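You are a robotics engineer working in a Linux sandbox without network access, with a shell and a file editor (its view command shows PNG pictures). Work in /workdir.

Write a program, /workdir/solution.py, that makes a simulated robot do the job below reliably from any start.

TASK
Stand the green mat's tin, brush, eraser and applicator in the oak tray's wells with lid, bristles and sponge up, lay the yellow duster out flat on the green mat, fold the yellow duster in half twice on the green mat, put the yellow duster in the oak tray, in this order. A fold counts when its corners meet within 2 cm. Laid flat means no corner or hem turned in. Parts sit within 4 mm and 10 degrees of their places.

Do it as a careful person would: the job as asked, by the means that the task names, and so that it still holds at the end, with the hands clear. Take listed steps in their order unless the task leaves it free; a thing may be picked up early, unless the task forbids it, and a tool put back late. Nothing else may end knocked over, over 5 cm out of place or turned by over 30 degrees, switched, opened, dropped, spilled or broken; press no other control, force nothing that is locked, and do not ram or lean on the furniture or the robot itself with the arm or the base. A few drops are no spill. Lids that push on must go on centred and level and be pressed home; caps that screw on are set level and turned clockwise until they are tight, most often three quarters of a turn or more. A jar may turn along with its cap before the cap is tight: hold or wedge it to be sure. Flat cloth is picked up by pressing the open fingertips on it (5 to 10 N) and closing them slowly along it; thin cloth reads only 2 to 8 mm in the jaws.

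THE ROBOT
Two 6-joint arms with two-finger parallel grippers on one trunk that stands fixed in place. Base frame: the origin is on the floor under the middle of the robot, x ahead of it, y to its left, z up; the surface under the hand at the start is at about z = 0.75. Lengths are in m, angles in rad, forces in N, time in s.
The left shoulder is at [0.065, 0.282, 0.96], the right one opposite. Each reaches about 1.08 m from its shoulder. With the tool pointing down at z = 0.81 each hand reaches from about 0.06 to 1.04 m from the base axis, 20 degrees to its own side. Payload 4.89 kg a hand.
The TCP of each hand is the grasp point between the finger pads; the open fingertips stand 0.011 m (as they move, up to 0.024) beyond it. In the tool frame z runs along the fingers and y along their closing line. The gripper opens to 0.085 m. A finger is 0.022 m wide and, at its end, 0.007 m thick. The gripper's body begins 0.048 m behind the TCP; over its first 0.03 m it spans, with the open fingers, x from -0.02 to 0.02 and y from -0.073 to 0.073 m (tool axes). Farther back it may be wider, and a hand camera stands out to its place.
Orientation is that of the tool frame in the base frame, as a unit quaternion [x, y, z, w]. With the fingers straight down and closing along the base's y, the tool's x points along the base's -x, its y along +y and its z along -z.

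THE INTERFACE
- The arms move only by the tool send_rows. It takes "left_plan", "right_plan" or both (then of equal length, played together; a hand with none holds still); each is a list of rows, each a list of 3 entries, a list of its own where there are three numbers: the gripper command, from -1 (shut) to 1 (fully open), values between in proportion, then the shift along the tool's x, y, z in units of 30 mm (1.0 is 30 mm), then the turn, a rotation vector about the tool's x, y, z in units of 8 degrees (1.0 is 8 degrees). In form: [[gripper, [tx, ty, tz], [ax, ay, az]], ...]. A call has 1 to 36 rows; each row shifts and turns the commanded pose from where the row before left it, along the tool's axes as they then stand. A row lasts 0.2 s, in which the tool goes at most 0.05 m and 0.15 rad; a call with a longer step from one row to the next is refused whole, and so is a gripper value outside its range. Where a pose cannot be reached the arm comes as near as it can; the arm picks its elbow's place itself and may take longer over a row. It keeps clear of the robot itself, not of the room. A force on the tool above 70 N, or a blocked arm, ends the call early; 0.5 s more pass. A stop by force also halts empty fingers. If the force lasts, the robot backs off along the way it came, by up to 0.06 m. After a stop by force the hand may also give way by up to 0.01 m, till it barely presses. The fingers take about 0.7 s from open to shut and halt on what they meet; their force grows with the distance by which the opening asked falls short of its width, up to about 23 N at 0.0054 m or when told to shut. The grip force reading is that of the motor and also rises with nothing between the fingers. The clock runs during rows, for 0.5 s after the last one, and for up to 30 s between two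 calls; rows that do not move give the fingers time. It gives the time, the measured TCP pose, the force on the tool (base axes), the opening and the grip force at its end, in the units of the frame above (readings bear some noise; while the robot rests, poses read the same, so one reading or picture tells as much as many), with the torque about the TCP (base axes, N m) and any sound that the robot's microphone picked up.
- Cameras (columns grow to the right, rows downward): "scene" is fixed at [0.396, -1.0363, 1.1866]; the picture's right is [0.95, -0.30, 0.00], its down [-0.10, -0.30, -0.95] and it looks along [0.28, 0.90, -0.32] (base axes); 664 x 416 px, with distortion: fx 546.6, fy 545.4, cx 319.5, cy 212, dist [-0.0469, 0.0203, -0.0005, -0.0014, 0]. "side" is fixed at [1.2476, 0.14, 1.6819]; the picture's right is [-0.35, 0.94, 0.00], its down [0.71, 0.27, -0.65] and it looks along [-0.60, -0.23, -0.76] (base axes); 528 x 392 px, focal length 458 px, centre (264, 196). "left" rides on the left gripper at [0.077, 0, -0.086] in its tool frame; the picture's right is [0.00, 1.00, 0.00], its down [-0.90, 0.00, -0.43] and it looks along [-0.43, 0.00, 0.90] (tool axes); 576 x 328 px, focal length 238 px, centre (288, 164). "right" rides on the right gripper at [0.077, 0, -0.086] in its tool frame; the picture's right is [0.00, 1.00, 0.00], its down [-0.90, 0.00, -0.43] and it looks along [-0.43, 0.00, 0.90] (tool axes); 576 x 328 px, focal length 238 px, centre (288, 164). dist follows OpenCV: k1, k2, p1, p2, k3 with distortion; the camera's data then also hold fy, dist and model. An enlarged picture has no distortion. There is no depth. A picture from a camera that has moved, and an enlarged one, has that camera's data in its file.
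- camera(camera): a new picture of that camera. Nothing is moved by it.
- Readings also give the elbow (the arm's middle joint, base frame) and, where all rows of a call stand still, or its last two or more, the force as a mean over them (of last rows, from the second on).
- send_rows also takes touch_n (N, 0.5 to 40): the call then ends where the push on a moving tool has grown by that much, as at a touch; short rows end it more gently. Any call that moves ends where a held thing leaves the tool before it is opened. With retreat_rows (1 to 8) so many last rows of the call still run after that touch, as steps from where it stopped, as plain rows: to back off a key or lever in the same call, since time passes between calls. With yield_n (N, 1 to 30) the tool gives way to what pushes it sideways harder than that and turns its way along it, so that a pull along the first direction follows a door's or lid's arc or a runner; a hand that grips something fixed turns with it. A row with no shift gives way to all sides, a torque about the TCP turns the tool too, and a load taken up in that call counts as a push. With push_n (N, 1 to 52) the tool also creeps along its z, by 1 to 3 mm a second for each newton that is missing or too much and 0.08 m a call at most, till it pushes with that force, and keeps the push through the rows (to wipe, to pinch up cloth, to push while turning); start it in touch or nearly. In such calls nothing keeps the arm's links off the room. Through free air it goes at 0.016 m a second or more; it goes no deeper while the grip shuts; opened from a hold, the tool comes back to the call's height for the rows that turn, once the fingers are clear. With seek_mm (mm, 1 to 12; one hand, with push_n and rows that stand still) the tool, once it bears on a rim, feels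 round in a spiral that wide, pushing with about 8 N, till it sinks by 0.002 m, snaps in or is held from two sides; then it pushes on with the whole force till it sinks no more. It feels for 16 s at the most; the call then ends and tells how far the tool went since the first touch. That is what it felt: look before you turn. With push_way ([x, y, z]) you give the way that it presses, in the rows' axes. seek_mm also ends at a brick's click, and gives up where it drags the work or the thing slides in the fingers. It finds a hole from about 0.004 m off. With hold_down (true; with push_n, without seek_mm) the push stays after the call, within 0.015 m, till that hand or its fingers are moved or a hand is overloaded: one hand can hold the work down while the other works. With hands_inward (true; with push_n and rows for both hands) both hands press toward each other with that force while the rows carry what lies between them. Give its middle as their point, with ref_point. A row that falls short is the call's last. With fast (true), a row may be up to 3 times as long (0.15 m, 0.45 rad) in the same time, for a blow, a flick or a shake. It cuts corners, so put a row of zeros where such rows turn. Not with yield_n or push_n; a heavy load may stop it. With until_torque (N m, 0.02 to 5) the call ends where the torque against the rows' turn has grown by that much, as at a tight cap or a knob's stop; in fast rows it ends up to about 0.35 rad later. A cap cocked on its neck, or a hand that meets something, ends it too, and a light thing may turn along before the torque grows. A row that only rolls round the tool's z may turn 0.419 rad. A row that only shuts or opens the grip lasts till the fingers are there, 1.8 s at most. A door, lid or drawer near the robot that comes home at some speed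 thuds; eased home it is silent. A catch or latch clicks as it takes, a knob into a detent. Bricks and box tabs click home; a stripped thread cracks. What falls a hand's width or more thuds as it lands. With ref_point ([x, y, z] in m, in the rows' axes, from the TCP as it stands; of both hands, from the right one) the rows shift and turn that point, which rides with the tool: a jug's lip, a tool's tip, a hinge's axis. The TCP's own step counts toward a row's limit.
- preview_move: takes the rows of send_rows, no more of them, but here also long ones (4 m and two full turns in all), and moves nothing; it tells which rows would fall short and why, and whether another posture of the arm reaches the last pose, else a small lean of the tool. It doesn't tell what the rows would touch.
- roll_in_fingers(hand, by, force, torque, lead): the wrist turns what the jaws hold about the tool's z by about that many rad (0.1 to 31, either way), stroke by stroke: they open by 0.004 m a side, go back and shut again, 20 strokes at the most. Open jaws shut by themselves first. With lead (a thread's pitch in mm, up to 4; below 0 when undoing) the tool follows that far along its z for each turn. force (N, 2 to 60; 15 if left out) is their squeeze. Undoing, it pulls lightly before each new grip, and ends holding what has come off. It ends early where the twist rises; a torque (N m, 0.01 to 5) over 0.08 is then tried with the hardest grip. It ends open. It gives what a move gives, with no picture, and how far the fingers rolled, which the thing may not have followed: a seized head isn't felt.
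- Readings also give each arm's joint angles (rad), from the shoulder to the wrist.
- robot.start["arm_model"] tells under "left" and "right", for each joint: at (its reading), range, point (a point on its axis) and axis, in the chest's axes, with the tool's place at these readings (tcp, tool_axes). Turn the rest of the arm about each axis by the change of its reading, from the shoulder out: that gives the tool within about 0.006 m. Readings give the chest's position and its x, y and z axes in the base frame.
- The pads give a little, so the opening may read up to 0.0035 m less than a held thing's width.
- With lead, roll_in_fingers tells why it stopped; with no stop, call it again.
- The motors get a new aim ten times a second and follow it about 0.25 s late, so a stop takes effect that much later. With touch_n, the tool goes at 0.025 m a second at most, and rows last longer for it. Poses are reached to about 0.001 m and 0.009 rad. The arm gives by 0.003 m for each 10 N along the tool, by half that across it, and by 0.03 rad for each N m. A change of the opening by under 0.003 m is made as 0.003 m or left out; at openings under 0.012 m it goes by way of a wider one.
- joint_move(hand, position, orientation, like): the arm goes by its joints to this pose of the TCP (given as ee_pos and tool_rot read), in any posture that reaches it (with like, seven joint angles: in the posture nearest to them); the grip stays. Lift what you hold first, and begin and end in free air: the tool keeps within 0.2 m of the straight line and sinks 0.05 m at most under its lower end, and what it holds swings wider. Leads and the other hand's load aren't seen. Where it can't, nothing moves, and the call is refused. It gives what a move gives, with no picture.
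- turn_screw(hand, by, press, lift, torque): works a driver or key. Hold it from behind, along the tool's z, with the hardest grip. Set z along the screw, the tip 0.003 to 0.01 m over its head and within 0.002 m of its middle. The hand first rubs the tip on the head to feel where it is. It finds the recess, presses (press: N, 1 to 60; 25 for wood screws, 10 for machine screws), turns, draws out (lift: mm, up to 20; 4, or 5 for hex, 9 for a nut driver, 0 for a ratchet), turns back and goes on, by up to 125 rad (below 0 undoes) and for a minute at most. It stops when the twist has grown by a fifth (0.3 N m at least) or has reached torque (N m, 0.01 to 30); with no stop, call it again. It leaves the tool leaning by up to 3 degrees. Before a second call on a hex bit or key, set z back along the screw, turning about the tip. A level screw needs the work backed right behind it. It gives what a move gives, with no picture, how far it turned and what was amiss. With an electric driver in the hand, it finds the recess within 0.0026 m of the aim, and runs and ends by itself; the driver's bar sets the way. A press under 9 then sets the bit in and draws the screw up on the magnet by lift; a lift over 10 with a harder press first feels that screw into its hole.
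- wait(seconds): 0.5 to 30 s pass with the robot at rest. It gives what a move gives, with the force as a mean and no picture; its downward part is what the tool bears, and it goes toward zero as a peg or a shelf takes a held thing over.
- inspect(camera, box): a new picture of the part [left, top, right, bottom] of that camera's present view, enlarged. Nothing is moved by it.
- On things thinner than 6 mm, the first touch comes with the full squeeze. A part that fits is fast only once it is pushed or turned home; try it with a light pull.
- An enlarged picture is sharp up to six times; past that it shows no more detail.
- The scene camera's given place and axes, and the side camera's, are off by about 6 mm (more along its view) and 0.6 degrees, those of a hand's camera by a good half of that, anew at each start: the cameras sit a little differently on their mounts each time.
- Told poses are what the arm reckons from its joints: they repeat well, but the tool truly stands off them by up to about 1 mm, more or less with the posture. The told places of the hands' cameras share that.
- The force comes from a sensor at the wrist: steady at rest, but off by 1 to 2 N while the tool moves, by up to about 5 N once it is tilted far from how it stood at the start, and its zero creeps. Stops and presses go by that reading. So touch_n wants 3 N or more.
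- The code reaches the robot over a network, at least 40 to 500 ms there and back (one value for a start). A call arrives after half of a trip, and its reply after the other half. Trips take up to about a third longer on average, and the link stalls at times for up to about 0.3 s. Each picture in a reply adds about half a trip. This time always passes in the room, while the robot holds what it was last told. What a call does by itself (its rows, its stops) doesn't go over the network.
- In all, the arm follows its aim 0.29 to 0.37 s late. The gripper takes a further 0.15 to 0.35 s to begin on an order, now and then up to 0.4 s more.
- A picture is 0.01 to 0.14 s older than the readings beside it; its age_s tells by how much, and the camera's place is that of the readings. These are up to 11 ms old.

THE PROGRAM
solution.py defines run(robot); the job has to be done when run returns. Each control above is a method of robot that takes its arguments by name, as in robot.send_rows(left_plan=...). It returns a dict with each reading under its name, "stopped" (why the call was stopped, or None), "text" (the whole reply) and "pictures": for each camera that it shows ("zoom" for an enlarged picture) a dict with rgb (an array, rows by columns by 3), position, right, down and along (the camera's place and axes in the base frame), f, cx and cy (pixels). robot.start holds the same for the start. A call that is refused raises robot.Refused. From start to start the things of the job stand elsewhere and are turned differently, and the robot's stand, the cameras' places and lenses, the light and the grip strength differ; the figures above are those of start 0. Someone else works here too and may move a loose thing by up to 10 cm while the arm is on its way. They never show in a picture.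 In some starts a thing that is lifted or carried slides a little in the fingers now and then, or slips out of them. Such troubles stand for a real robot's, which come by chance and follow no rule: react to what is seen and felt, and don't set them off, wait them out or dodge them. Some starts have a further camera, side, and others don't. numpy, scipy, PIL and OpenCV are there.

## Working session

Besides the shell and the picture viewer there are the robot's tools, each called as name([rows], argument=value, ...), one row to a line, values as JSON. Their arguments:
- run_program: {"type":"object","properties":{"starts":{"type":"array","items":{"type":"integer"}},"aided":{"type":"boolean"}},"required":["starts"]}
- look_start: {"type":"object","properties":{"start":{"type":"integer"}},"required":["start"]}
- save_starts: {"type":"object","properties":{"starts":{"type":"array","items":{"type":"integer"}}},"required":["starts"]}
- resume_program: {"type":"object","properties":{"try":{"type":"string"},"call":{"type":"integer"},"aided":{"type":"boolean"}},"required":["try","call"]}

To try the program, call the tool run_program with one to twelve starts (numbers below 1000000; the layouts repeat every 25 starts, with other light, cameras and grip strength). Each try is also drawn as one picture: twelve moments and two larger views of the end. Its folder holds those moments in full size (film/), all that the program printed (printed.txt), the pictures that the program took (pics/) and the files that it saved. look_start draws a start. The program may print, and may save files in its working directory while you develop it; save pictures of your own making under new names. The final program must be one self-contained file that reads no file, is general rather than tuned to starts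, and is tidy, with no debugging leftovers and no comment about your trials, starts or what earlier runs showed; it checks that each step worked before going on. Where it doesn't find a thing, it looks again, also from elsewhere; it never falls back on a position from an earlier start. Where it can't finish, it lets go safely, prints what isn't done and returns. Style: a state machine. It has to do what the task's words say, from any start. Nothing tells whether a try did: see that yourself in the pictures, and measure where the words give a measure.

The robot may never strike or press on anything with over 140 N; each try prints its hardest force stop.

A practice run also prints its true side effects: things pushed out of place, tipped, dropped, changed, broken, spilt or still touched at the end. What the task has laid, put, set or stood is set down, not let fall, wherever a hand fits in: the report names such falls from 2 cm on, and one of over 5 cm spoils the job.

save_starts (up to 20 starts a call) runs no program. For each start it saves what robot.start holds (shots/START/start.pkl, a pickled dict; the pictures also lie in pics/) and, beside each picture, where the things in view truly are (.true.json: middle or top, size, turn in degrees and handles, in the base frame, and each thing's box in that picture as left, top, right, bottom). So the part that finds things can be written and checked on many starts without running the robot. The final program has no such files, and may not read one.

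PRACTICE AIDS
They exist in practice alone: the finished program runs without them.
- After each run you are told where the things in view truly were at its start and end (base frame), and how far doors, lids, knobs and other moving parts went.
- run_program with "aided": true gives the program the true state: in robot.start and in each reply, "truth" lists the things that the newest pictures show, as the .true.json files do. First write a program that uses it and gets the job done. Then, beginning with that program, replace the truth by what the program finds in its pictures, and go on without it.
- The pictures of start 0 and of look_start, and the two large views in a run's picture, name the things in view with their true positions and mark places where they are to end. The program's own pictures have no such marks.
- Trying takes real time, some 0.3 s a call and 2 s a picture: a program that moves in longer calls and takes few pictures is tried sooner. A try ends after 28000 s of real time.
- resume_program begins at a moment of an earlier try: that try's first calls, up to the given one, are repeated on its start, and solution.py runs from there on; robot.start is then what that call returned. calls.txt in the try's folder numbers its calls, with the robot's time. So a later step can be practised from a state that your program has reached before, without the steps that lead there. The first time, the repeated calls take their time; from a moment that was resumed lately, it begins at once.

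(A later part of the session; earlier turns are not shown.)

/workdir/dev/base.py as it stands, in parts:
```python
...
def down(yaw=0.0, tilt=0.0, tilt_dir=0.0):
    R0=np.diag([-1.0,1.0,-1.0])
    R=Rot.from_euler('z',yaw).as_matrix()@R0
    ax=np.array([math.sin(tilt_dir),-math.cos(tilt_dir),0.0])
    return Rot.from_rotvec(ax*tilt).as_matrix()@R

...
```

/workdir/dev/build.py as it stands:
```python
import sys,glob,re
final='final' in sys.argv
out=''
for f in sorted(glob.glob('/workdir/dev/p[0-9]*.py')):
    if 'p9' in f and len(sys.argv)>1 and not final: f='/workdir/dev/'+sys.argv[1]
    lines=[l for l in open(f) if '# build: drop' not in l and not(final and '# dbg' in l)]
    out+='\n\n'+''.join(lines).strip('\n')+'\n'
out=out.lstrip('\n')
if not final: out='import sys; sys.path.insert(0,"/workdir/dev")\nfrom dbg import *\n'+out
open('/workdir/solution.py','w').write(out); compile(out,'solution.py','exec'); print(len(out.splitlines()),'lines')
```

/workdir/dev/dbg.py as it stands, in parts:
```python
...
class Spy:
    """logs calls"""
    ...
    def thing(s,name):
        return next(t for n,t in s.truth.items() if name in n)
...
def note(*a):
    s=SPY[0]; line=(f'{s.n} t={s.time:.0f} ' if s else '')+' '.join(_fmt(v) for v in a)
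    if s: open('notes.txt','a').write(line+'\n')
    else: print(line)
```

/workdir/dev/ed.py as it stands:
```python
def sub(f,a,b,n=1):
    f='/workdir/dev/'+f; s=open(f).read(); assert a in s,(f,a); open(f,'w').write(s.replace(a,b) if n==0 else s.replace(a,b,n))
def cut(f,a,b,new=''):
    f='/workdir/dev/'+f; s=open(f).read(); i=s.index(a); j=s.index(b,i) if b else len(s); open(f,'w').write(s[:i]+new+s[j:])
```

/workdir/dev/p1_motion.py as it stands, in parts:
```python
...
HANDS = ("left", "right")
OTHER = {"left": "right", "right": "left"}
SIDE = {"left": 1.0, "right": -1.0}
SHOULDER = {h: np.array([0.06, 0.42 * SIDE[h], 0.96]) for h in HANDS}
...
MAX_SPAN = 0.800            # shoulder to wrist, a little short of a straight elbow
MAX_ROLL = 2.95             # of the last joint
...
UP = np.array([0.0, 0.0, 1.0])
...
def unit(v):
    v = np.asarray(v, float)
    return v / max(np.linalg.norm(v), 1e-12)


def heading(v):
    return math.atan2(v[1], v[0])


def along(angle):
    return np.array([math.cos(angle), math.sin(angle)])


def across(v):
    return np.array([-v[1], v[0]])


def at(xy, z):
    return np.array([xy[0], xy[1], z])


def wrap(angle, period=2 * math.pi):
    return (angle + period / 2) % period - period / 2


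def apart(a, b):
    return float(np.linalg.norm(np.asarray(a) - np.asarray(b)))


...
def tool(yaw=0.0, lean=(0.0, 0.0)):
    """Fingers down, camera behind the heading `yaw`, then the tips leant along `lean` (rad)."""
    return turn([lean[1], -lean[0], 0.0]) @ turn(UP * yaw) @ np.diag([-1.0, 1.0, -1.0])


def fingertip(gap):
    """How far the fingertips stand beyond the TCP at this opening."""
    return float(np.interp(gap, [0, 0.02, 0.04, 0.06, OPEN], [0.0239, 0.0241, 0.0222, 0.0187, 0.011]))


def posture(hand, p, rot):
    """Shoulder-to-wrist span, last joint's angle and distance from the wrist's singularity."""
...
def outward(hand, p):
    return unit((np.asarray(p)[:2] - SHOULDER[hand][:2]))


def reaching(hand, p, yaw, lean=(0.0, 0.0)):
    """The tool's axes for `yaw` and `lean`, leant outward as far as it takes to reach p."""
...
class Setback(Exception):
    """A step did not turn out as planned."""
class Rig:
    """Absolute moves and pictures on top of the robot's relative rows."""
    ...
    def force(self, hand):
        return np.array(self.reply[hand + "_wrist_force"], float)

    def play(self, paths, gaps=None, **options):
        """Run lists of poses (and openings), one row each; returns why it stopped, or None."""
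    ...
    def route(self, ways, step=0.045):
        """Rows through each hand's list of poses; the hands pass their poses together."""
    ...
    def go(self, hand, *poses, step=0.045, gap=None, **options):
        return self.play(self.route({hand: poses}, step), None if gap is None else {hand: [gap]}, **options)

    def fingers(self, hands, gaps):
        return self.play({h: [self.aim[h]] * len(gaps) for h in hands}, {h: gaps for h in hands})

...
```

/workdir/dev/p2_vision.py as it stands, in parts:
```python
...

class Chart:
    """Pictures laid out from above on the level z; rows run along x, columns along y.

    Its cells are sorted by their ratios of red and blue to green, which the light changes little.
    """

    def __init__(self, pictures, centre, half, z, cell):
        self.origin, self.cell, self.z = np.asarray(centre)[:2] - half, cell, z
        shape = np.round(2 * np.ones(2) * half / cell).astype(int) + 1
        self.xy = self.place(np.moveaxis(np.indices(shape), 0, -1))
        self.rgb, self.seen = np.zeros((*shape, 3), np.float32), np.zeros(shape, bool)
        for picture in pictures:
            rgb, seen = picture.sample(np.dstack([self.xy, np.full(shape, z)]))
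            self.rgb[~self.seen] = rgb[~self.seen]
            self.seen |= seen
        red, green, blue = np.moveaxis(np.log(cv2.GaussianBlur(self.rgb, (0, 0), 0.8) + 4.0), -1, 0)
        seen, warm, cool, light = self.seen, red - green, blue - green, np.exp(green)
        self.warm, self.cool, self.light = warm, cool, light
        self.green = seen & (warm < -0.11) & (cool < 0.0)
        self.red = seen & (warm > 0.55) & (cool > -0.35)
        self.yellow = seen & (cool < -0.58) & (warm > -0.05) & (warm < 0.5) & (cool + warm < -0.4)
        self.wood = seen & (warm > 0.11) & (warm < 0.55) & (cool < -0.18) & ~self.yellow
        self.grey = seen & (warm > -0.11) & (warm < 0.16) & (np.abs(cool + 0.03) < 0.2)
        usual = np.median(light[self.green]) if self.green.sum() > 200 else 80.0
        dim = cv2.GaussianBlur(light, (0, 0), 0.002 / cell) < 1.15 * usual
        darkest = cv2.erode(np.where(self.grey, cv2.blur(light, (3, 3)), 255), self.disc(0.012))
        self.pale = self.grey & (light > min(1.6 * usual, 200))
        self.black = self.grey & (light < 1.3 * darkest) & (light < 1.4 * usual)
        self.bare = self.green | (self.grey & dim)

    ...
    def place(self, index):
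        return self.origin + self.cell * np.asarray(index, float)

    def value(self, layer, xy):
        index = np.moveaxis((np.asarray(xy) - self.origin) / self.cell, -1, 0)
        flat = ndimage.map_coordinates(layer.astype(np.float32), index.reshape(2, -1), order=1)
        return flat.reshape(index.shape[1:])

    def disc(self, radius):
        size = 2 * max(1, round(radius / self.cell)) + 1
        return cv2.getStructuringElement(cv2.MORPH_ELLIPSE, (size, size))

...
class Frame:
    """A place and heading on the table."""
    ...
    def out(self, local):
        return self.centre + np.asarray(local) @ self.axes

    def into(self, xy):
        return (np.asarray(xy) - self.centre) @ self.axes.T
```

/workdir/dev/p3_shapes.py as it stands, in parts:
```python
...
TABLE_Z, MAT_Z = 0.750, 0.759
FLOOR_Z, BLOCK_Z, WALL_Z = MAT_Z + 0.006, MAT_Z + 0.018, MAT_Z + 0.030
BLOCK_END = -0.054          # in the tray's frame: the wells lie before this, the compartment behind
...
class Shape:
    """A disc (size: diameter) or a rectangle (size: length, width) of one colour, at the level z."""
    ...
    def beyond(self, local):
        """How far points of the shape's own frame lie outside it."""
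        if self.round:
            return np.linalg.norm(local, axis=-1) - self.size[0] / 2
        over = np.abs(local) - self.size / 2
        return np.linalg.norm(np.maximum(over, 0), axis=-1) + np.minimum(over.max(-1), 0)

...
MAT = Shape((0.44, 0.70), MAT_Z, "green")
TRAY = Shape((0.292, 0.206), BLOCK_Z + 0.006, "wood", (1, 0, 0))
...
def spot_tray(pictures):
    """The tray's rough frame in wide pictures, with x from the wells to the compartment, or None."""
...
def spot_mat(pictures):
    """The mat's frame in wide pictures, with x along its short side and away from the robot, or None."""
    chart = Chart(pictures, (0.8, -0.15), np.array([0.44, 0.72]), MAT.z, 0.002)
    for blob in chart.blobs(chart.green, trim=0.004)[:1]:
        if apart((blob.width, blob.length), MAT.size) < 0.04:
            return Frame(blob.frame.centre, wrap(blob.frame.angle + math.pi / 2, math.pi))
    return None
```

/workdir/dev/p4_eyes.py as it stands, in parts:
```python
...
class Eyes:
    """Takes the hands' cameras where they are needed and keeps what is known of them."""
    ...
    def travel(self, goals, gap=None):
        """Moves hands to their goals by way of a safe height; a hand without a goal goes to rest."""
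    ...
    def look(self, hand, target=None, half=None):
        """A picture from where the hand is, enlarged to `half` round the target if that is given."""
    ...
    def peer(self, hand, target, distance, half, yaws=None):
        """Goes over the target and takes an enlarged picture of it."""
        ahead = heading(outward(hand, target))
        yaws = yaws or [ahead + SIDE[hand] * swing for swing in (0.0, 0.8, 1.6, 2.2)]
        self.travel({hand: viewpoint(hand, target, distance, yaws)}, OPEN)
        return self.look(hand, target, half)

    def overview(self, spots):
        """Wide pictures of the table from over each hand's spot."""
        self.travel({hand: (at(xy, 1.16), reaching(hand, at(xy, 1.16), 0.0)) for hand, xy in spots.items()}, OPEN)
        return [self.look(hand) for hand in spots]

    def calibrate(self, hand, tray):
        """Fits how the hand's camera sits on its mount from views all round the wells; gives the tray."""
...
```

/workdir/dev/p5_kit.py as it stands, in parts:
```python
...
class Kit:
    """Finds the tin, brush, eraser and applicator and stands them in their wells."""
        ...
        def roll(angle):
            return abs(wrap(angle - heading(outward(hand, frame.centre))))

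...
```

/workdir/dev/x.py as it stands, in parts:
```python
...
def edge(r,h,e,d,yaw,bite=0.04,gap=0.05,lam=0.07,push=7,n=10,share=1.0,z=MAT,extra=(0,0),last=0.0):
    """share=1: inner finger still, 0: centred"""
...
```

```bash
cd /workdir
cd dev; python3 - <<'E'
from ed import *
sub('p2_vision.py','''        red, green, blue = np.moveaxis(np.log(cv2.GaussianBlur(self.rgb, (0, 0), 0.8) + 4.0), -1, 0)
        seen, warm, cool, light = self.seen, red - green, blue - green, np.exp(green)
''','''        seen, (warm, cool, light) = self.seen, tints(self.rgb)
''')
sub('p2_vision.py','''seen & (cool < -0.58) & (warm > -0.05) & (warm < 0.5) & (cool + warm < -0.4)''','''seen & is_yellow(warm, cool)''')
sub('p2_vision.py','''class Chart:
    """Pictures laid out from above on the level z; rows run along x, columns along y.

    Its cells are sorted by their ratios of red and blue to green, which the light changes little.
    """
''','''def tints(rgb):
    """The log ratios of red and of blue to green, which the light changes little, and the green itself."""
    red, green, blue = np.moveaxis(np.log(cv2.GaussianBlur(rgb, (0, 0), 0.8) + 4.0), -1, 0)
    return red - green, blue - green, np.exp(green)


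def is_yellow(warm, cool):
    return (cool < -0.58) & (warm > -0.05) & (warm < 0.5) & (cool + warm < -0.4)


class Chart:
    """Pictures laid out from above on the level z, sorted by colour; rows run along x, columns along y."""
''')
E
cat > p6_outline.py <<'E'
from p5_kit import *  # build: drop


# ---------------------------------------------------------------- seeing the duster

HEM = 0.294


class Corner:
    """A convex corner of an outline, with the ways along its two edges."""

    def __init__(self, point, back, forth):
        self.point, self.back, self.forth = point, unit(back), unit(forth)
        self.angle = math.acos(np.clip(self.back @ self.forth, -1, 1))
        self.inward = unit(self.back + self.forth)


class Outline:
    """The duster's outline from above, anticlockwise in steps of a millimetre."""

    def __init__(self, blob):
        self.blob, self.centre, self.area = blob, blob.centre, blob.area
        ring = blob.outline if cv2.contourArea(np.float32(blob.outline), True) > 0 else blob.outline[::-1]
        ring = ndimage.gaussian_filter1d(ring, 1.0, axis=0, mode="wrap")
        run = np.cumsum(np.linalg.norm(ring - np.roll(ring, 1, 0), axis=1))
        self.line = np.column_stack([np.interp(np.arange(0, run[-1], 0.001), run, v, period=run[-1]) for v in ring.T])

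    def corners(self, arm, widest):
        """The corners narrower than `widest` between chords of the length `arm`, by their places in the line."""
        steps = round(arm * 1000)
        back, forth = (np.roll(self.line, k, 0) - self.line for k in (steps, -steps))
        angle = (np.arctan2(*back.T[::-1]) - np.arctan2(*forth.T[::-1])) % (2 * math.pi)
        peaks = (angle == ndimage.minimum_filter1d(angle, 2 * steps, mode="wrap")) & (angle < widest)
        return {int(k): Corner(self.line[k], back[k], forth[k]) for k in np.flatnonzero(peaks)}

    def hems(self):
        """Pairs of corners, right and left as seen from the cloth, that a hem seems to join, and their flaws."""
        corners, found = self.corners(0.03, 2.3), []
        for i, right in corners.items():
            for j, left in corners.items():
                length = apart(right.point, left.point)
                if -0.045 < length - HEM < 0.02:
                    between = np.roll(self.line, -i, 0)[:(j - i) % len(self.line)]
                    bow = np.abs((between - right.point) @ across(unit(left.point - right.point))).max()
                    skew = max(abs(corner.angle - math.pi / 2) for corner in (right, left))
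                    if bow < 0.025:
                        found.append((abs(length - HEM) + bow + 0.03 * skew, right, left))
        return found

    def box(self, angle):
        """The frame and size of the rectangle, turned by about `angle`, that the edges follow, and its corners.

        The corners are the outline's own, near right first and then anticlockwise.
        """
        frame = Frame(self.blob.frame.centre, angle + wrap(self.blob.frame.angle - angle, math.pi / 2))
        for _ in range(2):
            local = frame.into(self.line)
            scaled = local / np.abs(local).max(0)
            sides, slopes = [], []
            for axis, sign in ((0, -1), (0, 1), (1, -1), (1, 1)):
                side = local[(sign * scaled[:, axis] > 0.5) & (np.abs(scaled[:, 1 - axis]) < 0.8)]
                slope, level = np.polyfit(side[:, 1 - axis], side[:, axis], 1) if len(side) > 5 else (0.0, 0.0)
                sides.append(level)
                slopes.append(slope if axis else -slope)
            sides = np.reshape(sides, (2, 2))
            frame = Frame(frame.out(sides.mean(1)), frame.angle + np.mean(slopes))
        local = frame.into(self.line)
        corners = np.array([local[(local @ way).argmax()] for way in ((-1, -1), (1, -1), (1, 1), (-1, 1))])
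        return frame, sides[:, 1] - sides[:, 0] + self.blob.chart.cell, corners


def spot_duster(pictures, centre, half, z, cell):
    """The largest yellow patch that the pictures show round `centre`, if it is large enough for the duster."""
    chart = Chart(pictures, centre, half, z, cell)
    blobs = chart.blobs(chart.yellow, close=0.002)
    return blobs[0] if blobs and blobs[0].area > 0.007 else None


def lowest_tip(picture, near):
    """The sight line to the lowest point of the cloth that hangs about the point `near`, or None."""
    count, labels = cv2.connectedComponents(np.uint8(is_yellow(*tints(picture.rgb)[:2]) & (picture.free > 0)))
    rays = picture.rays(np.moveaxis(np.indices(labels.shape)[::-1], 0, -1) + 0.5)
    facing = at(unit((near - picture.position)[:2]), 0)
    points = picture.position + rays * ((near - picture.position) @ facing / (rays @ facing))[..., None]
    within = (np.linalg.norm(points[..., :2] - near[:2], axis=-1) < 0.18) & (points[..., 2] > picture.position[2] - 0.05)
    sizes = np.bincount(labels[within], minlength=count)[1:]
    if count < 2 or sizes.max() < 60:
        return None
    cloth = within & np.isin(labels, 1 + np.flatnonzero(sizes > 0.2 * sizes.max()))
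    bottom = cloth & (points[..., 2] < points[cloth][:, 2].min() + 0.002)
    return picture.position, points[bottom][points[bottom][:, 2].argmin()]


def meeting(lines):
    """The point nearest to sight lines, each given by its camera and a point on it; near views count more."""
    weights = [(np.eye(3) - np.outer(unit(q - p), unit(q - p))) / apart(p, q) ** 2 for p, q in lines]
    return np.linalg.solve(sum(weights), sum(w @ p for w, (p, _) in zip(weights, lines)))
E
cat > p7_cloth.py <<'E'
from p6_outline import *  # build: drop


# ---------------------------------------------------------------- holding the duster

HANG_Z = 1.29               # of the fingertips that hold it by one corner
INSET = 0.013               # of a pinch from the side hem


def tipped(hand, tip, yaw, leans, gap=0.0):
    """The pose with the fingertips at `tip` for the first of `leans` in reach, and that lean's rank from 0 to 1."""
    for k, lean in enumerate(leans):
        rot = tool(yaw, lean)
        p = tip - fingertip(gap) * rot[:, 2]
        if posture(hand, p, rot)[0] <= MAX_SPAN:
            return (p, rot), k / len(leans)
    return (p, rot), 1.0


def laying_leans(hand, tip, way, least):
    """Leans from `least` along `way` on, first further that way and then round toward the arm's reach."""
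    swing = wrap(heading(outward(hand, tip)) - heading(way))
    most = max(least, 1.0 * math.cos(swing))
    first = [size * way for size in np.arange(least, most, 0.03)]
    return first + [(1 - t) * most * way + t * 1.25 * outward(hand, tip) for t in np.linspace(0, 1, 30)]


def pinch_pose(hand, xy, yaw, z, gap, tilt=(0.0, 0.0)):
    """The pose with both fingertips on the level z, leant about their closing line only; also gives the lean."""
    way = along(yaw) * np.sign(along(yaw) @ outward(hand, xy))
    for lean in np.arange(0.0, 0.9, 0.03):
        rot = tool(yaw, lean * way + tilt)
        p = at(xy + way * min(0.008, 0.08 * lean), z + 0.011 * math.sin(lean)) - fingertip(gap) * rot[:, 2]
        if posture(hand, p + 0.02 * UP, rot)[0] <= MAX_SPAN:
            break
    return (p, rot), lean


class Pair:
    """Both hands on one line of the cloth: their distance from its middle and their yaws from its heading."""

    def __init__(self, half, twists):
        self.half, self.twists = half, twists

    def poses(self, x, y, z, angle, lean):
        """Each hand's pose and strain, with the line's middle at x, y, z and the tips leant along `angle`."""
        way, found = along(angle), {}
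        for hand in HANDS:
            tip = at((x, y) + SIDE[hand] * self.half * across(way), z)
            found[hand] = tipped(hand, tip, angle + self.twists[hand], laying_leans(hand, tip, way, lean))
        return found


class Hands:
    """The ways in which the fingers take, move and leave the cloth."""

    def __init__(self, rig, eyes, kit):
        self.rig, self.eyes, self.kit = rig, eyes, kit

    def level(self, xy):
        """The height of what lies under the cloth at this place."""
        local = self.kit.tray.into(xy)
        if TRAY.beyond(local) < 0:
            return FLOOR_Z if TRAY.beyond(local) < -0.015 and local[0] > BLOCK_END + 0.015 else WALL_Z
        return MAT_Z if MAT.beyond(self.kit.mat.into(xy)) < 0 else TABLE_Z

    def holding(self, *hands):
        if any(self.rig.gap(hand) < 0.0008 for hand in hands):
            raise Setback("the duster is not in the fingers")

    def move(self, ways, step=0.03, **options):
        stopped = self.rig.play(self.rig.route(ways, step), **options)
        if stopped and "touch_n" not in options:
            raise Setback(f"a hand was stopped: {stopped}")

    def shift(self, hands, *shifts, step=0.02):
        self.move({h: [(self.rig.aim[h][0] + s, self.rig.aim[h][1]) for s in shifts] for h in hands}, step)

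    def touch_down(self, poses, gap):
        """Brings open fingertips from above to their poses."""
        self.eyes.travel({h: (p + 0.04 * UP, rot) for h, (p, rot) in poses.items()}, gap)
        self.move({h: [pose] for h, pose in poses.items()}, 0.012)

    def pinch(self, grips, gap):
        """Presses the fingertips on the cloth and shuts them along it; `grips` gives each hand's place and yaw."""
        rig = self.rig
        self.touch_down({h: pinch_pose(h, xy, yaw, self.level(xy) + 0.002, gap)[0] for h, (xy, yaw) in grips.items()}, gap)
        gaps = [gap] * 3 + list(np.linspace(gap, 0, 4)[1:])
        rig.play({h: [rig.aim[h]] * len(gaps) for h in grips}, {h: gaps for h in grips}, push_n=7)
        note("pinched", [(h, rig.gap(h), rig.force(h)[2], pinch_pose(h, *grips[h], MAT_Z, gap)[1]) for h in grips])  # dbg
        self.holding(*grips)

    def pinch_edge(self, hand, edge, way, yaw, bite, tilt, push):
        """Pins the layers down `bite` inside their edge with one finger and rolls the edge up to it with the other."""
        rig, gap = self.rig, bite + 0.01
        z = MAT_Z + (gap / 2 + 0.007) * tilt + 0.003
        self.touch_down({hand: pinch_pose(hand, edge + way * (bite - gap / 2), yaw, z, gap, way * tilt)[0]}, gap)
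        rig.play({hand: [rig.aim[hand]] * 3}, push_n=push)
        p, rot = rig.aim[hand]
        gaps = list(np.linspace(gap, 0, 6)[1:]) + [0.0] * 3
        path = [(p + at(way, -tilt) * (gap - g) / 2 - rot[:, 2] * (fingertip(g) - fingertip(gap)), rot) for g in gaps]
        rig.play({hand: path}, {hand: gaps}, push_n=push)
        self.shift([hand], *[0.004 * UP] * 3)
        note("edge", hand, rig.gap(hand), rig.pose(hand)[0])  # dbg
        self.holding(hand)

    def press(self, hand, xy, yaw, gap):
        """Presses the open fingertips straight down on the cloth, which takes a curl out of it."""
        self.touch_down({hand: pinch_pose(hand, xy, yaw, self.level(xy) + 0.003, gap)[0]}, gap)
        self.rig.play({hand: [self.rig.aim[hand]] * 4}, push_n=4)
        self.shift([hand], 0.04 * UP)

    def sweep(self, pair, keys, step):
        """Moves a pair of hands through keys of x, y, z, heading and lean."""
        keys, dense = np.array(keys, float), []
        for a, b in zip(keys, keys[1:]):
            count = math.ceil(max(apart(a[:3], b[:3]) + pair.half * abs(b[3] - a[3]), 1e-6) / step)
            dense += [pair.poses(*(a + (b - a) * k / count)) for k in range(1, count + 1)]
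        self.move({hand: [poses[hand][0] for poses in dense] for hand in HANDS}, 0.045)
        self.holding(*HANDS)

    def slide_out(self, hands, way):
        """Opens fingers that lean along `way` and draws them back from the cloth."""
        self.rig.fingers(hands, [0.02])
        self.shift(hands, at(-0.045 * way, 0.013), at(-0.055 * way, 0.07))

    def reach_under(self, hand, point, azimuth, back):
        """The pose of a hand that comes from aside, its camera level, `back` short of the point."""
        rot = tool(azimuth, along(azimuth) * (math.pi / 2 - 0.445))
        return point - at(along(azimuth), 0) * back, rot

    def take_lowest(self, holder, spot):
        """Hangs the cloth over a spot and takes its lowest tip with the other hand; gives the length between."""
        rig, taker = self.rig, OTHER[holder]
        azimuth = heading(outward(taker, spot)) - SIDE[taker] * 0.7
        yaw, top = azimuth + math.pi, at(spot, HANG_Z)
        hang = tipped(holder, top, yaw, [t * outward(holder, spot) for t in np.arange(0, 1.4, 0.03)])[0]
        p, rot = rig.aim[holder]
        self.move({holder: [(at(p, HANG_Z), reaching(holder, at(p, HANG_Z), heading(-rot[:, 0]))), hang]})
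        self.holding(holder)
        for _ in range(3):
            tip, lines = top + at(along(yaw) * 0.05, -0.35), []
            for swing, back in ((0.9, 0.2), (0.0, 0.2), (0.0, 0.08)):
                view = self.reach_under(taker, tip + 0.015 * UP, azimuth + SIDE[taker] * swing, back)
                rig.go(taker, view, view, view, gap=0.07)
                line = lowest_tip(self.eyes.look(taker), tip)
                if line is None:
                    raise Setback("the duster is not seen to hang from the hand")
                lines.append(line)
                tip = meeting(lines) if len(lines) > 1 else line[1]
                note("tip", tip, self.rig.pose(taker)[0])  # dbg
            truth(rig, "hanging")  # dbg
            self.move({taker: [self.reach_under(taker, tip + 0.016 * UP, azimuth, 0.0)] * 2}, 0.02)
            rig.fingers([taker], [0.0])
            if rig.gap(taker) > 0.0008:
                return apart(top, tip)
            rig.go(taker, self.reach_under(taker, tip, azimuth, 0.2), gap=0.07)
        raise Setback("the duster's lowest corner was missed")
E
cat > p8_duster.py <<'E'
from p7_cloth import *  # build: drop


# ---------------------------------------------------------------- laying out and folding the duster

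# How far along the lay, how high and how far leant the fingertips go, from the laid cloth's middle.
DIAGONAL_LAY = ((0.24, 1.02, 0.0), (0.24, 0.961, 0.0), (0.03, 0.797, 0.0), (0.0, 0.769, 0.0))
HEM_LAY = ((0.188, 1.05, 0.2), (0.188, 1.036, 0.2), (0.135, 1.007, 0.3), (-0.078, 0.800, 0.6), (-0.1215, 0.7746, 0.7))
FOLD_LAY = ((0.128, 0.926, 0.1), (0.128, 0.901, 0.1), (0.080, 0.8765, 0.2), (-0.033, 0.789, 0.5), (-0.064, 0.7746, 0.7))


def lay_keys(frame, lay):
    return [(*frame.out((s, 0.0)), z, frame.angle, lean) for s, z, lean in lay]


class Duster(Hands):
    """Spreads the duster, folds it twice and takes it to the tray."""

    def __init__(self, rig, eyes, kit):
        super().__init__(rig, eyes, kit)
        self.place = kit.mat.out((-0.1, 0.48))
        self.outline = None
        self.floor = None
        self.room = None

    def nearer_hand(self, xy):
        return min(HANDS, key=lambda hand: apart(xy, SHOULDER[hand][:2]))

    def search(self):
        """Looks over the table for the duster, from one place after the other."""
        for spot in (self.place, *self.kit.mat.out([(-0.1, -0.1), (-0.1, 0.3), (-0.1, 0.6), (-0.1, -0.45)])):
            hand = self.nearer_hand(spot)
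            blob = spot_duster(self.eyes.overview({hand: spot - (0.08, 0.0)}), spot, 0.5, MAT_Z, 0.004)
            if blob:
                return blob.centre
        raise Setback("the duster was not found")

    def see(self, half, z=MAT_Z + 0.002):
        """Looks straight down on the duster, expected within `half` of its last place; gives its outline."""
        for _ in range(4):
            picture = self.eyes.peer(self.nearer_hand(self.place), at(self.place, z), 0.03 + 2.3 * half, half)
            blob = spot_duster([picture], self.place, half + 0.08, z, 0.001)
            self.place = blob.centre if blob else self.search()
            if blob and blob.whole:
                break
            half = min(0.22, half + 0.04)
        if not blob:
            raise Setback("the duster was not found")
        self.outline = Outline(blob)
        return self.outline

    def chart_mat(self):
        """Notes how far each part of the mat is from its edges and from what stands on it."""
        middle = self.kit.mat.out((0.0, -0.1))
        picture = self.eyes.peer("right", at(middle, MAT_Z), 0.55, 0.4)
        self.floor = chart = Chart([picture], middle, 0.32, MAT_Z, 0.004)
        free = cv2.morphologyEx(np.uint8(chart.green | chart.yellow | ~chart.seen), cv2.MORPH_CLOSE, chart.disc(0.006))
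        taken = ((free == 0) & (MAT.beyond(self.kit.mat.into(chart.xy)) < -0.012)) | (TRAY.beyond(self.kit.tray.into(chart.xy)) < 0)
        self.room = ndimage.distance_transform_edt(~taken) * chart.cell

    def plan_place(self, size, cost, angles, overhang=0.0):
        """The frame for a rectangle on the free part of the mat at which `cost` of it is least."""
        mat, rim = self.kit.mat, Shape(size, MAT_Z, blunt=0.0).edge[::3, :2]
        options = []
        for angle in angles:
            reach = np.abs(Frame((0, 0), angle).out(rim)).max(0)
            for x in np.arange(-overhang, 0.06, 0.02) + reach[0] + 0.028 - MAT.size[0] / 2:
                for y in np.arange(0.1, reach[1] + 0.025 - MAT.size[1] / 2, -0.005):
                    frame = Frame(mat.out((x, y)), mat.angle + angle)
                    points = frame.out(rim)
                    points = points[mat.into(points)[:, 0] > -MAT.size[0] / 2]
                    if self.floor.value(self.room, points).min() > 0.02:
                        options.append(frame)
                        break
        if not options:
            raise Setback("there is no room for the duster on the mat")
        return min(options, key=cost)

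    def lay_strain(self, frame, lay, half=HEM / 2 - INSET):
        pair = Pair(half, {hand: -math.pi / 2 for hand in HANDS})
        return max(strain for key in lay_keys(frame, lay)[1::3] for _, strain in pair.poses(*key).values())

    def pinch_lean(self, frame, forward):
        return max(pinch_pose(hand, frame.out((forward, SIDE[hand] * (HEM / 2 - INSET))), frame.angle + math.pi / 2, MAT_Z, 0.04)[1]
                   for hand in HANDS)

    def flat_place(self):
        def cost(frame):
            return (3 * self.lay_strain(frame, HEM_LAY) ** 6 + self.pinch_lean(frame, 0.0)
                    + 0.3 * abs(frame.angle - self.kit.mat.angle) + frame.centre[0])
        return self.plan_place((HEM, HEM), cost, np.radians(np.arange(0, 36, 5)))

    def rough_place(self):
        def cost(frame):
            return (3 * self.lay_strain(frame, HEM_LAY) ** 6 + self.pinch_lean(frame, HEM / 2 - 0.015)
                    + 0.3 * abs(frame.angle - self.kit.mat.angle) + 1.5 * abs(frame.centre[0] - self.kit.mat.centre[0] + 0.045))
        return self.plan_place((HEM, HEM), cost, np.radians(np.arange(0, 46, 5)), overhang=0.1)

    def pick_tip(self, attempt):
        """Picks the duster up by one of its sharpest tips; gives the hand."""
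        outline = self.see(0.15, self.level(self.place) + 0.01)
        tips = sorted(outline.corners(0.018, 2.6).values(), key=lambda corner: corner.angle)
        tip = tips[attempt % min(3, len(tips))]
        hand = "left" if apart(tip.point, SHOULDER["left"][:2]) < 0.88 else "right"
        z = self.level(tip.point) + 0.01
        picture = self.eyes.peer(hand, at(tip.point, z), 0.25, 0.14)
        blob = spot_duster([picture], tip.point, 0.16, z, 0.001)
        close = [c for c in Outline(blob).corners(0.018, 2.6).values() if apart(c.point, tip.point) < 0.015] if blob else []
        if not close:
            raise Setback("the duster has been moved")
        tip = min(close, key=lambda corner: corner.angle)
        note("tip", hand, tip.point, math.degrees(tip.angle), tip.inward); truth(self.rig, "heap")  # dbg
        yaw = heading(tip.inward)
        if abs(wrap(yaw - heading(outward(hand, tip.point)))) > 2.7:
            yaw += math.pi
        self.pinch({hand: (tip.point + tip.inward * 0.014, yaw)}, 0.032)
        return hand

    def lay_diagonal(self, holder):
        """Gets two opposite corners into the hands and lays the duster down as a triangle."""
        mat = self.kit.mat
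        for _ in range(4):
            length = self.take_lowest(holder, mat.out((-0.1, 0.04)))
            note("length", length)  # dbg
            if length > 0.335:
                break
            self.rig.fingers([holder], [0.04])
            self.eyes.travel({OTHER[holder]: self.rig.aim[OTHER[holder]]})
            holder = OTHER[holder]
        pair = Pair(min(0.19, length / 2 + 0.007), {hand: -SIDE[hand] * math.pi / 2 for hand in HANDS})
        angle = mat.angle + 0.38
        frame = Frame(mat.out((-0.185, 0.035)) - pair.half * across(along(angle)), angle)
        keys = lay_keys(frame, DIAGONAL_LAY)
        slack = Pair(pair.half - 0.025, pair.twists).poses(*lay_keys(frame, [(0.12, 1.07, 0.0)])[0])
        self.shift([OTHER[holder]], 0.04 * UP)
        self.move({hand: [slack[hand][0]] for hand in HANDS})
        taut = pair.poses(*lay_keys(frame, [(0.12, 1.07, 0.0)])[0])
        self.move({hand: [taut[hand][0]] for hand in HANDS}, 0.005, touch_n=4)
        truth(self.rig, "stretched")  # dbg
        self.sweep(pair, [lay_keys(frame, [(0.12, 1.07, 0.0)])[0]] + keys, 0.015)
        self.place = frame.out((0.08, 0.0))
        self.rig.fingers(HANDS, [0.025])
        self.move({h: [(self.rig.aim[h][0] + at(SIDE[h] * 0.03 * frame.axes[1], rise), self.rig.aim[h][1]) for rise in (0.01, 0.06)]
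                   for h in HANDS}, 0.015)

    def twists(self, grips, angle, frame, lay):
        """Each hand's yaw from the held line's heading: one that its wrist allows throughout, camera on the high side."""
        def demerit(hand, twist):
            pose, lean = pinch_pose(hand, grips[hand], angle + twist, MAT_Z, 0.04)
            pair = Pair(HEM / 2 - INSET, {h: twist for h in HANDS})
            rolls = [posture(hand, *pose)[1]] + [posture(hand, *pair.poses(*key)[hand][0])[1] for key in lay_keys(frame, lay)]
            return 10 * (max(np.abs(np.unwrap(rolls))) > MAX_ROLL) - pose[1][2, 0] + 0.02 * max(np.abs(rolls))
        return {hand: min((-math.pi / 2, math.pi / 2), key=lambda twist: demerit(hand, twist)) for hand in HANDS}

    def lift_and_lay(self, grips, gap, drift, frame, lay):
        """Pinches the cloth at each hand's place, lifts it clear and lays it down in a frame."""
        middle = (grips["left"] + grips["right"]) / 2
        angle = frame.angle + wrap(heading(-across(grips["left"] - grips["right"])) - frame.angle)
        twists = self.twists(grips, angle, frame, lay)
        self.pinch({hand: (grips[hand], angle + twists[hand]) for hand in HANDS}, gap)
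        tips = [p + rot[:, 2] * fingertip(0) for p, rot in (self.rig.pose(hand) for hand in HANDS)]
        pair = Pair(apart(*tips) / 2 + 0.001, twists)
        middle, keys = (tips[0] + tips[1])[:2] / 2, lay_keys(frame, lay)
        top = keys[0][2] + 0.015
        self.sweep(pair, [(*middle, MAT_Z + 0.01, angle, 0.0), (*(middle + drift), MAT_Z + 0.6 * (top - MAT_Z), angle, 0.0),
                          (*(middle + drift), top, angle, 0.0), keys[0]], 0.03)
        self.rig.robot.wait(seconds=1)
        truth(self.rig, "hang")  # dbg
        self.sweep(pair, keys, 0.015)
        self.place = frame.centre
        self.slide_out(HANDS, frame.axes[0])

    def hem_grips(self, right, left):
        """Where the hands pinch a hem's two corners, and the way from the hem into the cloth."""
        way = unit(left.point - right.point)
        inward = across(way)
        ends = [right.point + way * INSET + inward * 0.015, left.point - way * INSET + inward * 0.015]
        if way @ self.kit.mat.out((-0.5, 1.0)) - way @ self.kit.mat.centre < 0:
            ends.reverse()
        return {"right": ends[0], "left": ends[1]}, inward

    def lay_by_hem(self):
        """Lays the duster out by the best hem that both hands can pinch; tells whether there was one."""
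        def lean(hem):
            grips, inward = self.hem_grips(*hem[1:])
            return max(pinch_pose(hand, grips[hand], heading(across(inward)), MAT_Z, 0.04)[1] for hand in HANDS)
        hems = [hem for hem in self.outline.hems() if lean(hem) < 0.6]
        note("hems", [(hem[0], lean(hem), hem[1].point, hem[2].point) for hem in self.outline.hems()])  # dbg
        if not hems:
            return False
        hem = min(hems, key=lambda hem: hem[0] + 0.02 * lean(hem) + 0.005 * self.hem_grips(*hem[1:])[1][0])
        grips, inward = self.hem_grips(*hem[1:])
        clean = hem[0] < 0.025 and inward @ across(grips["left"] - grips["right"]) > 0
        frame = self.flat_place() if clean else self.rough_place()
        note("lay", clean, self.kit.mat.into(frame.centre), math.degrees(frame.angle), self.lay_strain(frame, HEM_LAY))  # dbg
        self.lift_and_lay(grips, 0.036, inward * 0.09, frame, HEM_LAY)
        return True

    def measure(self, half, angle, tag):
        frame, size, corners = self.see(half).box(angle)
        note(tag, "box", frame.centre, math.degrees(frame.angle), size * 1000, "corners", (np.abs(corners) - size / 2) * 1000, "fill", self.outline.area / size.prod())  # dbg
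        truth(self.rig, tag)  # dbg
        return frame, size, corners

    def fold_across(self, frame, corners):
        """Lifts the flat duster by the middles of its side hems, so that it hangs in two halves, and lays it down."""
        grips = {"right": frame.out(corners[:2].mean(0) + (0, 0.012)), "left": frame.out(corners[2:].mean(0) - (0, 0.012))}
        strip = self.plan_place((HEM / 2, HEM), lambda f: f.centre[0] - f.centre[1], [0.0])
        self.lift_and_lay(grips, 0.04, np.zeros(2), strip, FOLD_LAY)

    def fold_along(self, frame, size):
        """Carries the strip's left end over to its right end."""
        hand, way = "right", -frame.axes[1]
        self.pinch_edge(hand, frame.out((0.0, size[1] / 2)), way, frame.angle, 0.04, 0.04, 4)
        start, end = frame.into(self.rig.aim[hand][0][:2])[1], 0.05 - size[1] / 2
        radius, path = (start - end) / 2, []
        for a in np.linspace(0, math.pi, 13)[1:]:
            tip = at(frame.out((0.0, end + radius * (1 + math.cos(a)))), max(MAT_Z + 0.007 + 0.95 * radius * math.sin(a), MAT_Z + 0.015))
            path.append(tipped(hand, tip, frame.angle, [way * (0.04 - 0.74 * a / math.pi)])[0])
        self.move({hand: path})
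        self.holding(hand)
        self.place = frame.out((0.0, -size[1] / 4))
        self.slide_out([hand], -way)
E
cat >> dbg.py <<'E'
def truth(rig,tag):
    sp=rig.robot
    if not any('duster' in n for n in sp.truth): return
    r=sp.camera(camera='scene'); t=sp.thing('duster'); C=np.array(t['own_corners'])
    d=lambda i,j:np.linalg.norm(C[i]-C[j])*1000
    note('   TRUTH',tag,np.round(C*1000).astype(int).tolist(),'open',t['lies_open'],'top',t['top_z'],'d01 12 23 30 02 13',[int(round(d(*k))) for k in((0,1),(1,2),(2,3),(3,0),(0,2),(1,3))])
    return C
E
cat > pc.py <<'E'
from p8_duster import *  # build: drop
import pickle, os


def begin(robot):
    robot = Spy(robot)
    rig = Rig(robot)
    eyes = Eyes(rig)
    pictures = eyes.overview({h: (0.57, 0.22 * SIDE[h] - 0.05) for h in HANDS})
    mat = spot_mat(pictures)
    tray = spot_tray(eyes.overview({"left": mat.out((-0.15, 0.2))}))
    kit = Kit(rig, eyes, mat, tray)
    for hand in HANDS:
        kit.tray = eyes.calibrate(hand, kit.tray)
    d = Duster(rig, eyes, kit)
    d.chart_mat()
    lens = {h: robot.start["pictures"][h] for h in HANDS}
    pickle.dump((eyes.error, eyes.balance, lens, (mat.centre, mat.angle), (kit.tray.centre, kit.tray.angle), d.floor.rgb, d.room), open("state.pkl", "wb"))
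    return d


def run(robot):
    d = begin(robot)
    try:
        d.lay_diagonal(d.pick_tip(0))
        for k in range(3):
            d.see(0.2)
            truth(d.rig, "laid")
            if not d.lay_by_hem():
                return
            frame, size, corners = d.measure(0.19, d.kit.mat.angle + 0.2, "flat")
            if k and size.min() > 0.275:
                break
        d.fold_across(frame, corners)
        frame, size, corners = d.measure(0.16, d.kit.mat.angle, "strip")
        d.fold_along(frame, size)
        frame, size, corners = d.measure(0.1, d.kit.mat.angle, "stack")
    except Setback as why:
        note("SETBACK", why)
        truth(d.rig, "end")
E
python3 - <<'E'
from off import *
import p8_duster as D
from p8_duster import *
import builtins
# offline: planners on an idealised mat
class K: pass
for mx,my in [(.7,-.19),(.85,-.09),(.85,-.14),(.85,-.29),(.75,-.24),(.8,-.24),(.75,-.29),(.8,-.19)]:
    k=K(); k.mat=Frame((mx,my),0); k.tray=Frame((mx+.062,my+.215),0)
    d=Duster(None,None,k)
    ch=Chart([],k.mat.out((0,-.1)),.32,MAT_Z,.004); d.floor=ch
    taken=(TRAY.beyond(k.tray.into(ch.xy))<0)|(np.abs(ch.xy-k.mat.out((-.158,.098))).max(-1)<.022)
    d.room=ndimage.distance_transform_edt(~taken)*ch.cell
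    t=time.time(); f=d.flat_place(); t1=time.time(); r=d.rough_place()
    s=d.plan_place((HEM / 2, HEM), lambda f: f.centre[0] - f.centre[1], [0.0])
    print((mx,my),'flat',k.mat.into(f.centre).round(3),round(math.degrees(f.angle)),'strain %.2f lean %.2f'%(d.lay_strain(f,HEM_LAY),d.pinch_lean(f,0)),'| rough',k.mat.into(r.centre).round(3),round(math.degrees(r.angle)),'strain %.2f lean %.2f'%(d.lay_strain(r,HEM_LAY),d.pinch_lean(r,.132)),'| strip',k.mat.into(s.centre).round(3),'%.2f'%d.lay_strain(s,FOLD_LAY),'t %.1f %.1f'%(t1-t,time.time()-t1))
E
```

```text
(0.7, -0.19) flat [-0.045 -0.09 ] 0 strain 0.24 lean 0.00 | rough [-0.053 -0.08 ] 5 strain 0.16 lean 0.00 | strip [-0.119 -0.09 ] 0.00 t 0.1 0.2
(0.85, -0.09) flat [-0.045 -0.09 ] 0 strain 0.48 lean 0.00 | rough [-0.092 -0.09 ] 15 strain 0.20 lean 0.00 | strip [-0.119 -0.09 ] 0.05 t 0.1 0.4
(0.85, -0.14) flat [-0.033 -0.08 ] 5 strain 0.60 lean 0.00 | rough [-0.104 -0.095] 20 strain 0.27 lean 0.00 | strip [-0.119 -0.09 ] 0.13 t 0.1 0.5
(0.85, -0.29) flat [ 0.013 -0.115] 35 strain 0.77 lean 0.54 | rough [-0.087 -0.115] 35 strain 0.47 lean 0.33 | strip [-0.119 -0.095] 0.55 t 0.2 0.5
(0.75, -0.24) flat [-0.033 -0.085] 5 strain 0.51 lean 0.00 | rough [-0.084 -0.1  ] 20 strain 0.33 lean 0.00 | strip [-0.119 -0.095] 0.10 t 0.1 0.3
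(0.8, -0.24) flat [-0.022 -0.08 ] 10 strain 0.65 lean 0.12 | rough [-0.087 -0.115] 35 strain 0.26 lean 0.00 | strip [-0.119 -0.095] 0.23 t 0.1 0.4
(0.75, -0.29) flat [-0.022 -0.08 ] 10 strain 0.62 lean 0.12 | rough [-0.087 -0.115] 35 strain 0.19 lean 0.00 | strip [-0.119 -0.095] 0.24 t 0.1 0.3
(0.8, -0.19) flat [-0.033 -0.08 ] 5 strain 0.53 lean 0.00 | rough [-0.112 -0.09 ] 15 strain 0.24 lean 0.00 | strip [-0.119 -0.09 ] 0.09 t 0.1 0.4
```

```bash
cd /workdir/dev; python3 - <<'E'
from ed import *
sub('p7_cloth.py','''            for swing, back in ((0.9, 0.2), (0.0, 0.2), (0.0, 0.08)):
                view = self.reach_under(taker, tip + 0.015 * UP, azimuth + SIDE[taker] * swing, back)
''','''            aside = max((azimuth - 0.8, azimuth + 0.8),
                        key=lambda a: -abs(posture(taker, *self.reach_under(tip, a, 0.2))[0] - 0.5))
            for way, back in ((aside, 0.2), (azimuth, 0.2), (azimuth, 0.08)):
                view = self.reach_under(tip + 0.015 * UP, way, back)
''')
s=open('p7_cloth.py').read().replace('reach_under(taker, ','reach_under(').replace('def reach_under(self, hand, point','def reach_under(self, point'); open('p7_cloth.py','w').write(s)
cut('p8_duster.py','''        mat = self.kit.mat
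        for _ in range(4):''','''        self.place = frame.out((0.08, 0.0))''','''        mat = self.kit.mat
        angle, twists = mat.angle + 0.38, {hand: -SIDE[hand] * math.pi / 2 for hand in HANDS}
        frame = Frame(mat.out((-0.185, 0.035)) - 0.19 * across(along(angle)), angle)
        keys = lay_keys(frame, DIAGONAL_LAY)
        for _ in range(4):
            length = self.take_lowest(holder, mat.out((np.clip(0.76 - mat.centre[0], -0.11, 0.1), 0.04)))
            note("length", length)  # dbg
            self.shift([OTHER[holder]], 0.04 * UP)
            self.move({hand: [pose] for hand, (pose, _) in Pair(max(0.1, length / 2 - 0.02), twists).poses(*keys[0]).items()})
            self.holding(*HANDS)
            if length > 0.335:
                break
            self.rig.fingers([holder], [0.04])
            holder = OTHER[holder]
            self.eyes.travel({holder: self.rig.aim[holder]})
        else:
            raise Setback("no two opposite corners of the duster could be taken")
        pair = Pair(min(0.19, length / 2 + 0.007), twists)
        self.move({hand: [pose] for hand, (pose, _) in pair.poses(*keys[0]).items()}, 0.005, touch_n=4)
        truth(self.rig, "stretched")  # dbg
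        self.sweep(pair, keys, 0.015)
''')
sub('p8_duster.py','DIAGONAL_LAY = ((0.24, 1.02, 0.0),','DIAGONAL_LAY = ((0.12, 1.14, 0.0), (0.24, 1.02, 0.0),')
print(open('ed.py').read())
E
sed -n '/def lay_diagonal/,/def twists/p' p8_duster.py | tail -12; cd ..; python3 dev/build.py pc.py
```

```text
def sub(f,a,b,n=1):
    f='/workdir/dev/'+f; s=open(f).read(); assert a in s,(f,a); open(f,'w').write(s.replace(a,b) if n==0 else s.replace(a,b,n))
def cut(f,a,b,new=''):
    f='/workdir/dev/'+f; s=open(f).read(); i=s.index(a); j=s.index(b,i) if b else len(s); open(f,'w').write(s[:i]+new+s[j:])

        else:
            raise Setback("no two opposite corners of the duster could be taken")
        pair = Pair(min(0.19, length / 2 + 0.007), twists)
        self.move({hand: [pose] for hand, (pose, _) in pair.poses(*keys[0]).items()}, 0.005, touch_n=4)
        truth(self.rig, "stretched")  # dbg
        self.sweep(pair, keys, 0.015)
        self.place = frame.out((0.08, 0.0))
        self.rig.fingers(HANDS, [0.025])
        self.move({h: [(self.rig.aim[h][0] + at(SIDE[h] * 0.03 * frame.axes[1], rise), self.rig.aim[h][1]) for rise in (0.01, 0.06)]
                   for h in HANDS}, 0.015)

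    def twists(self, grips, angle, frame, lay):
1360 lines
```

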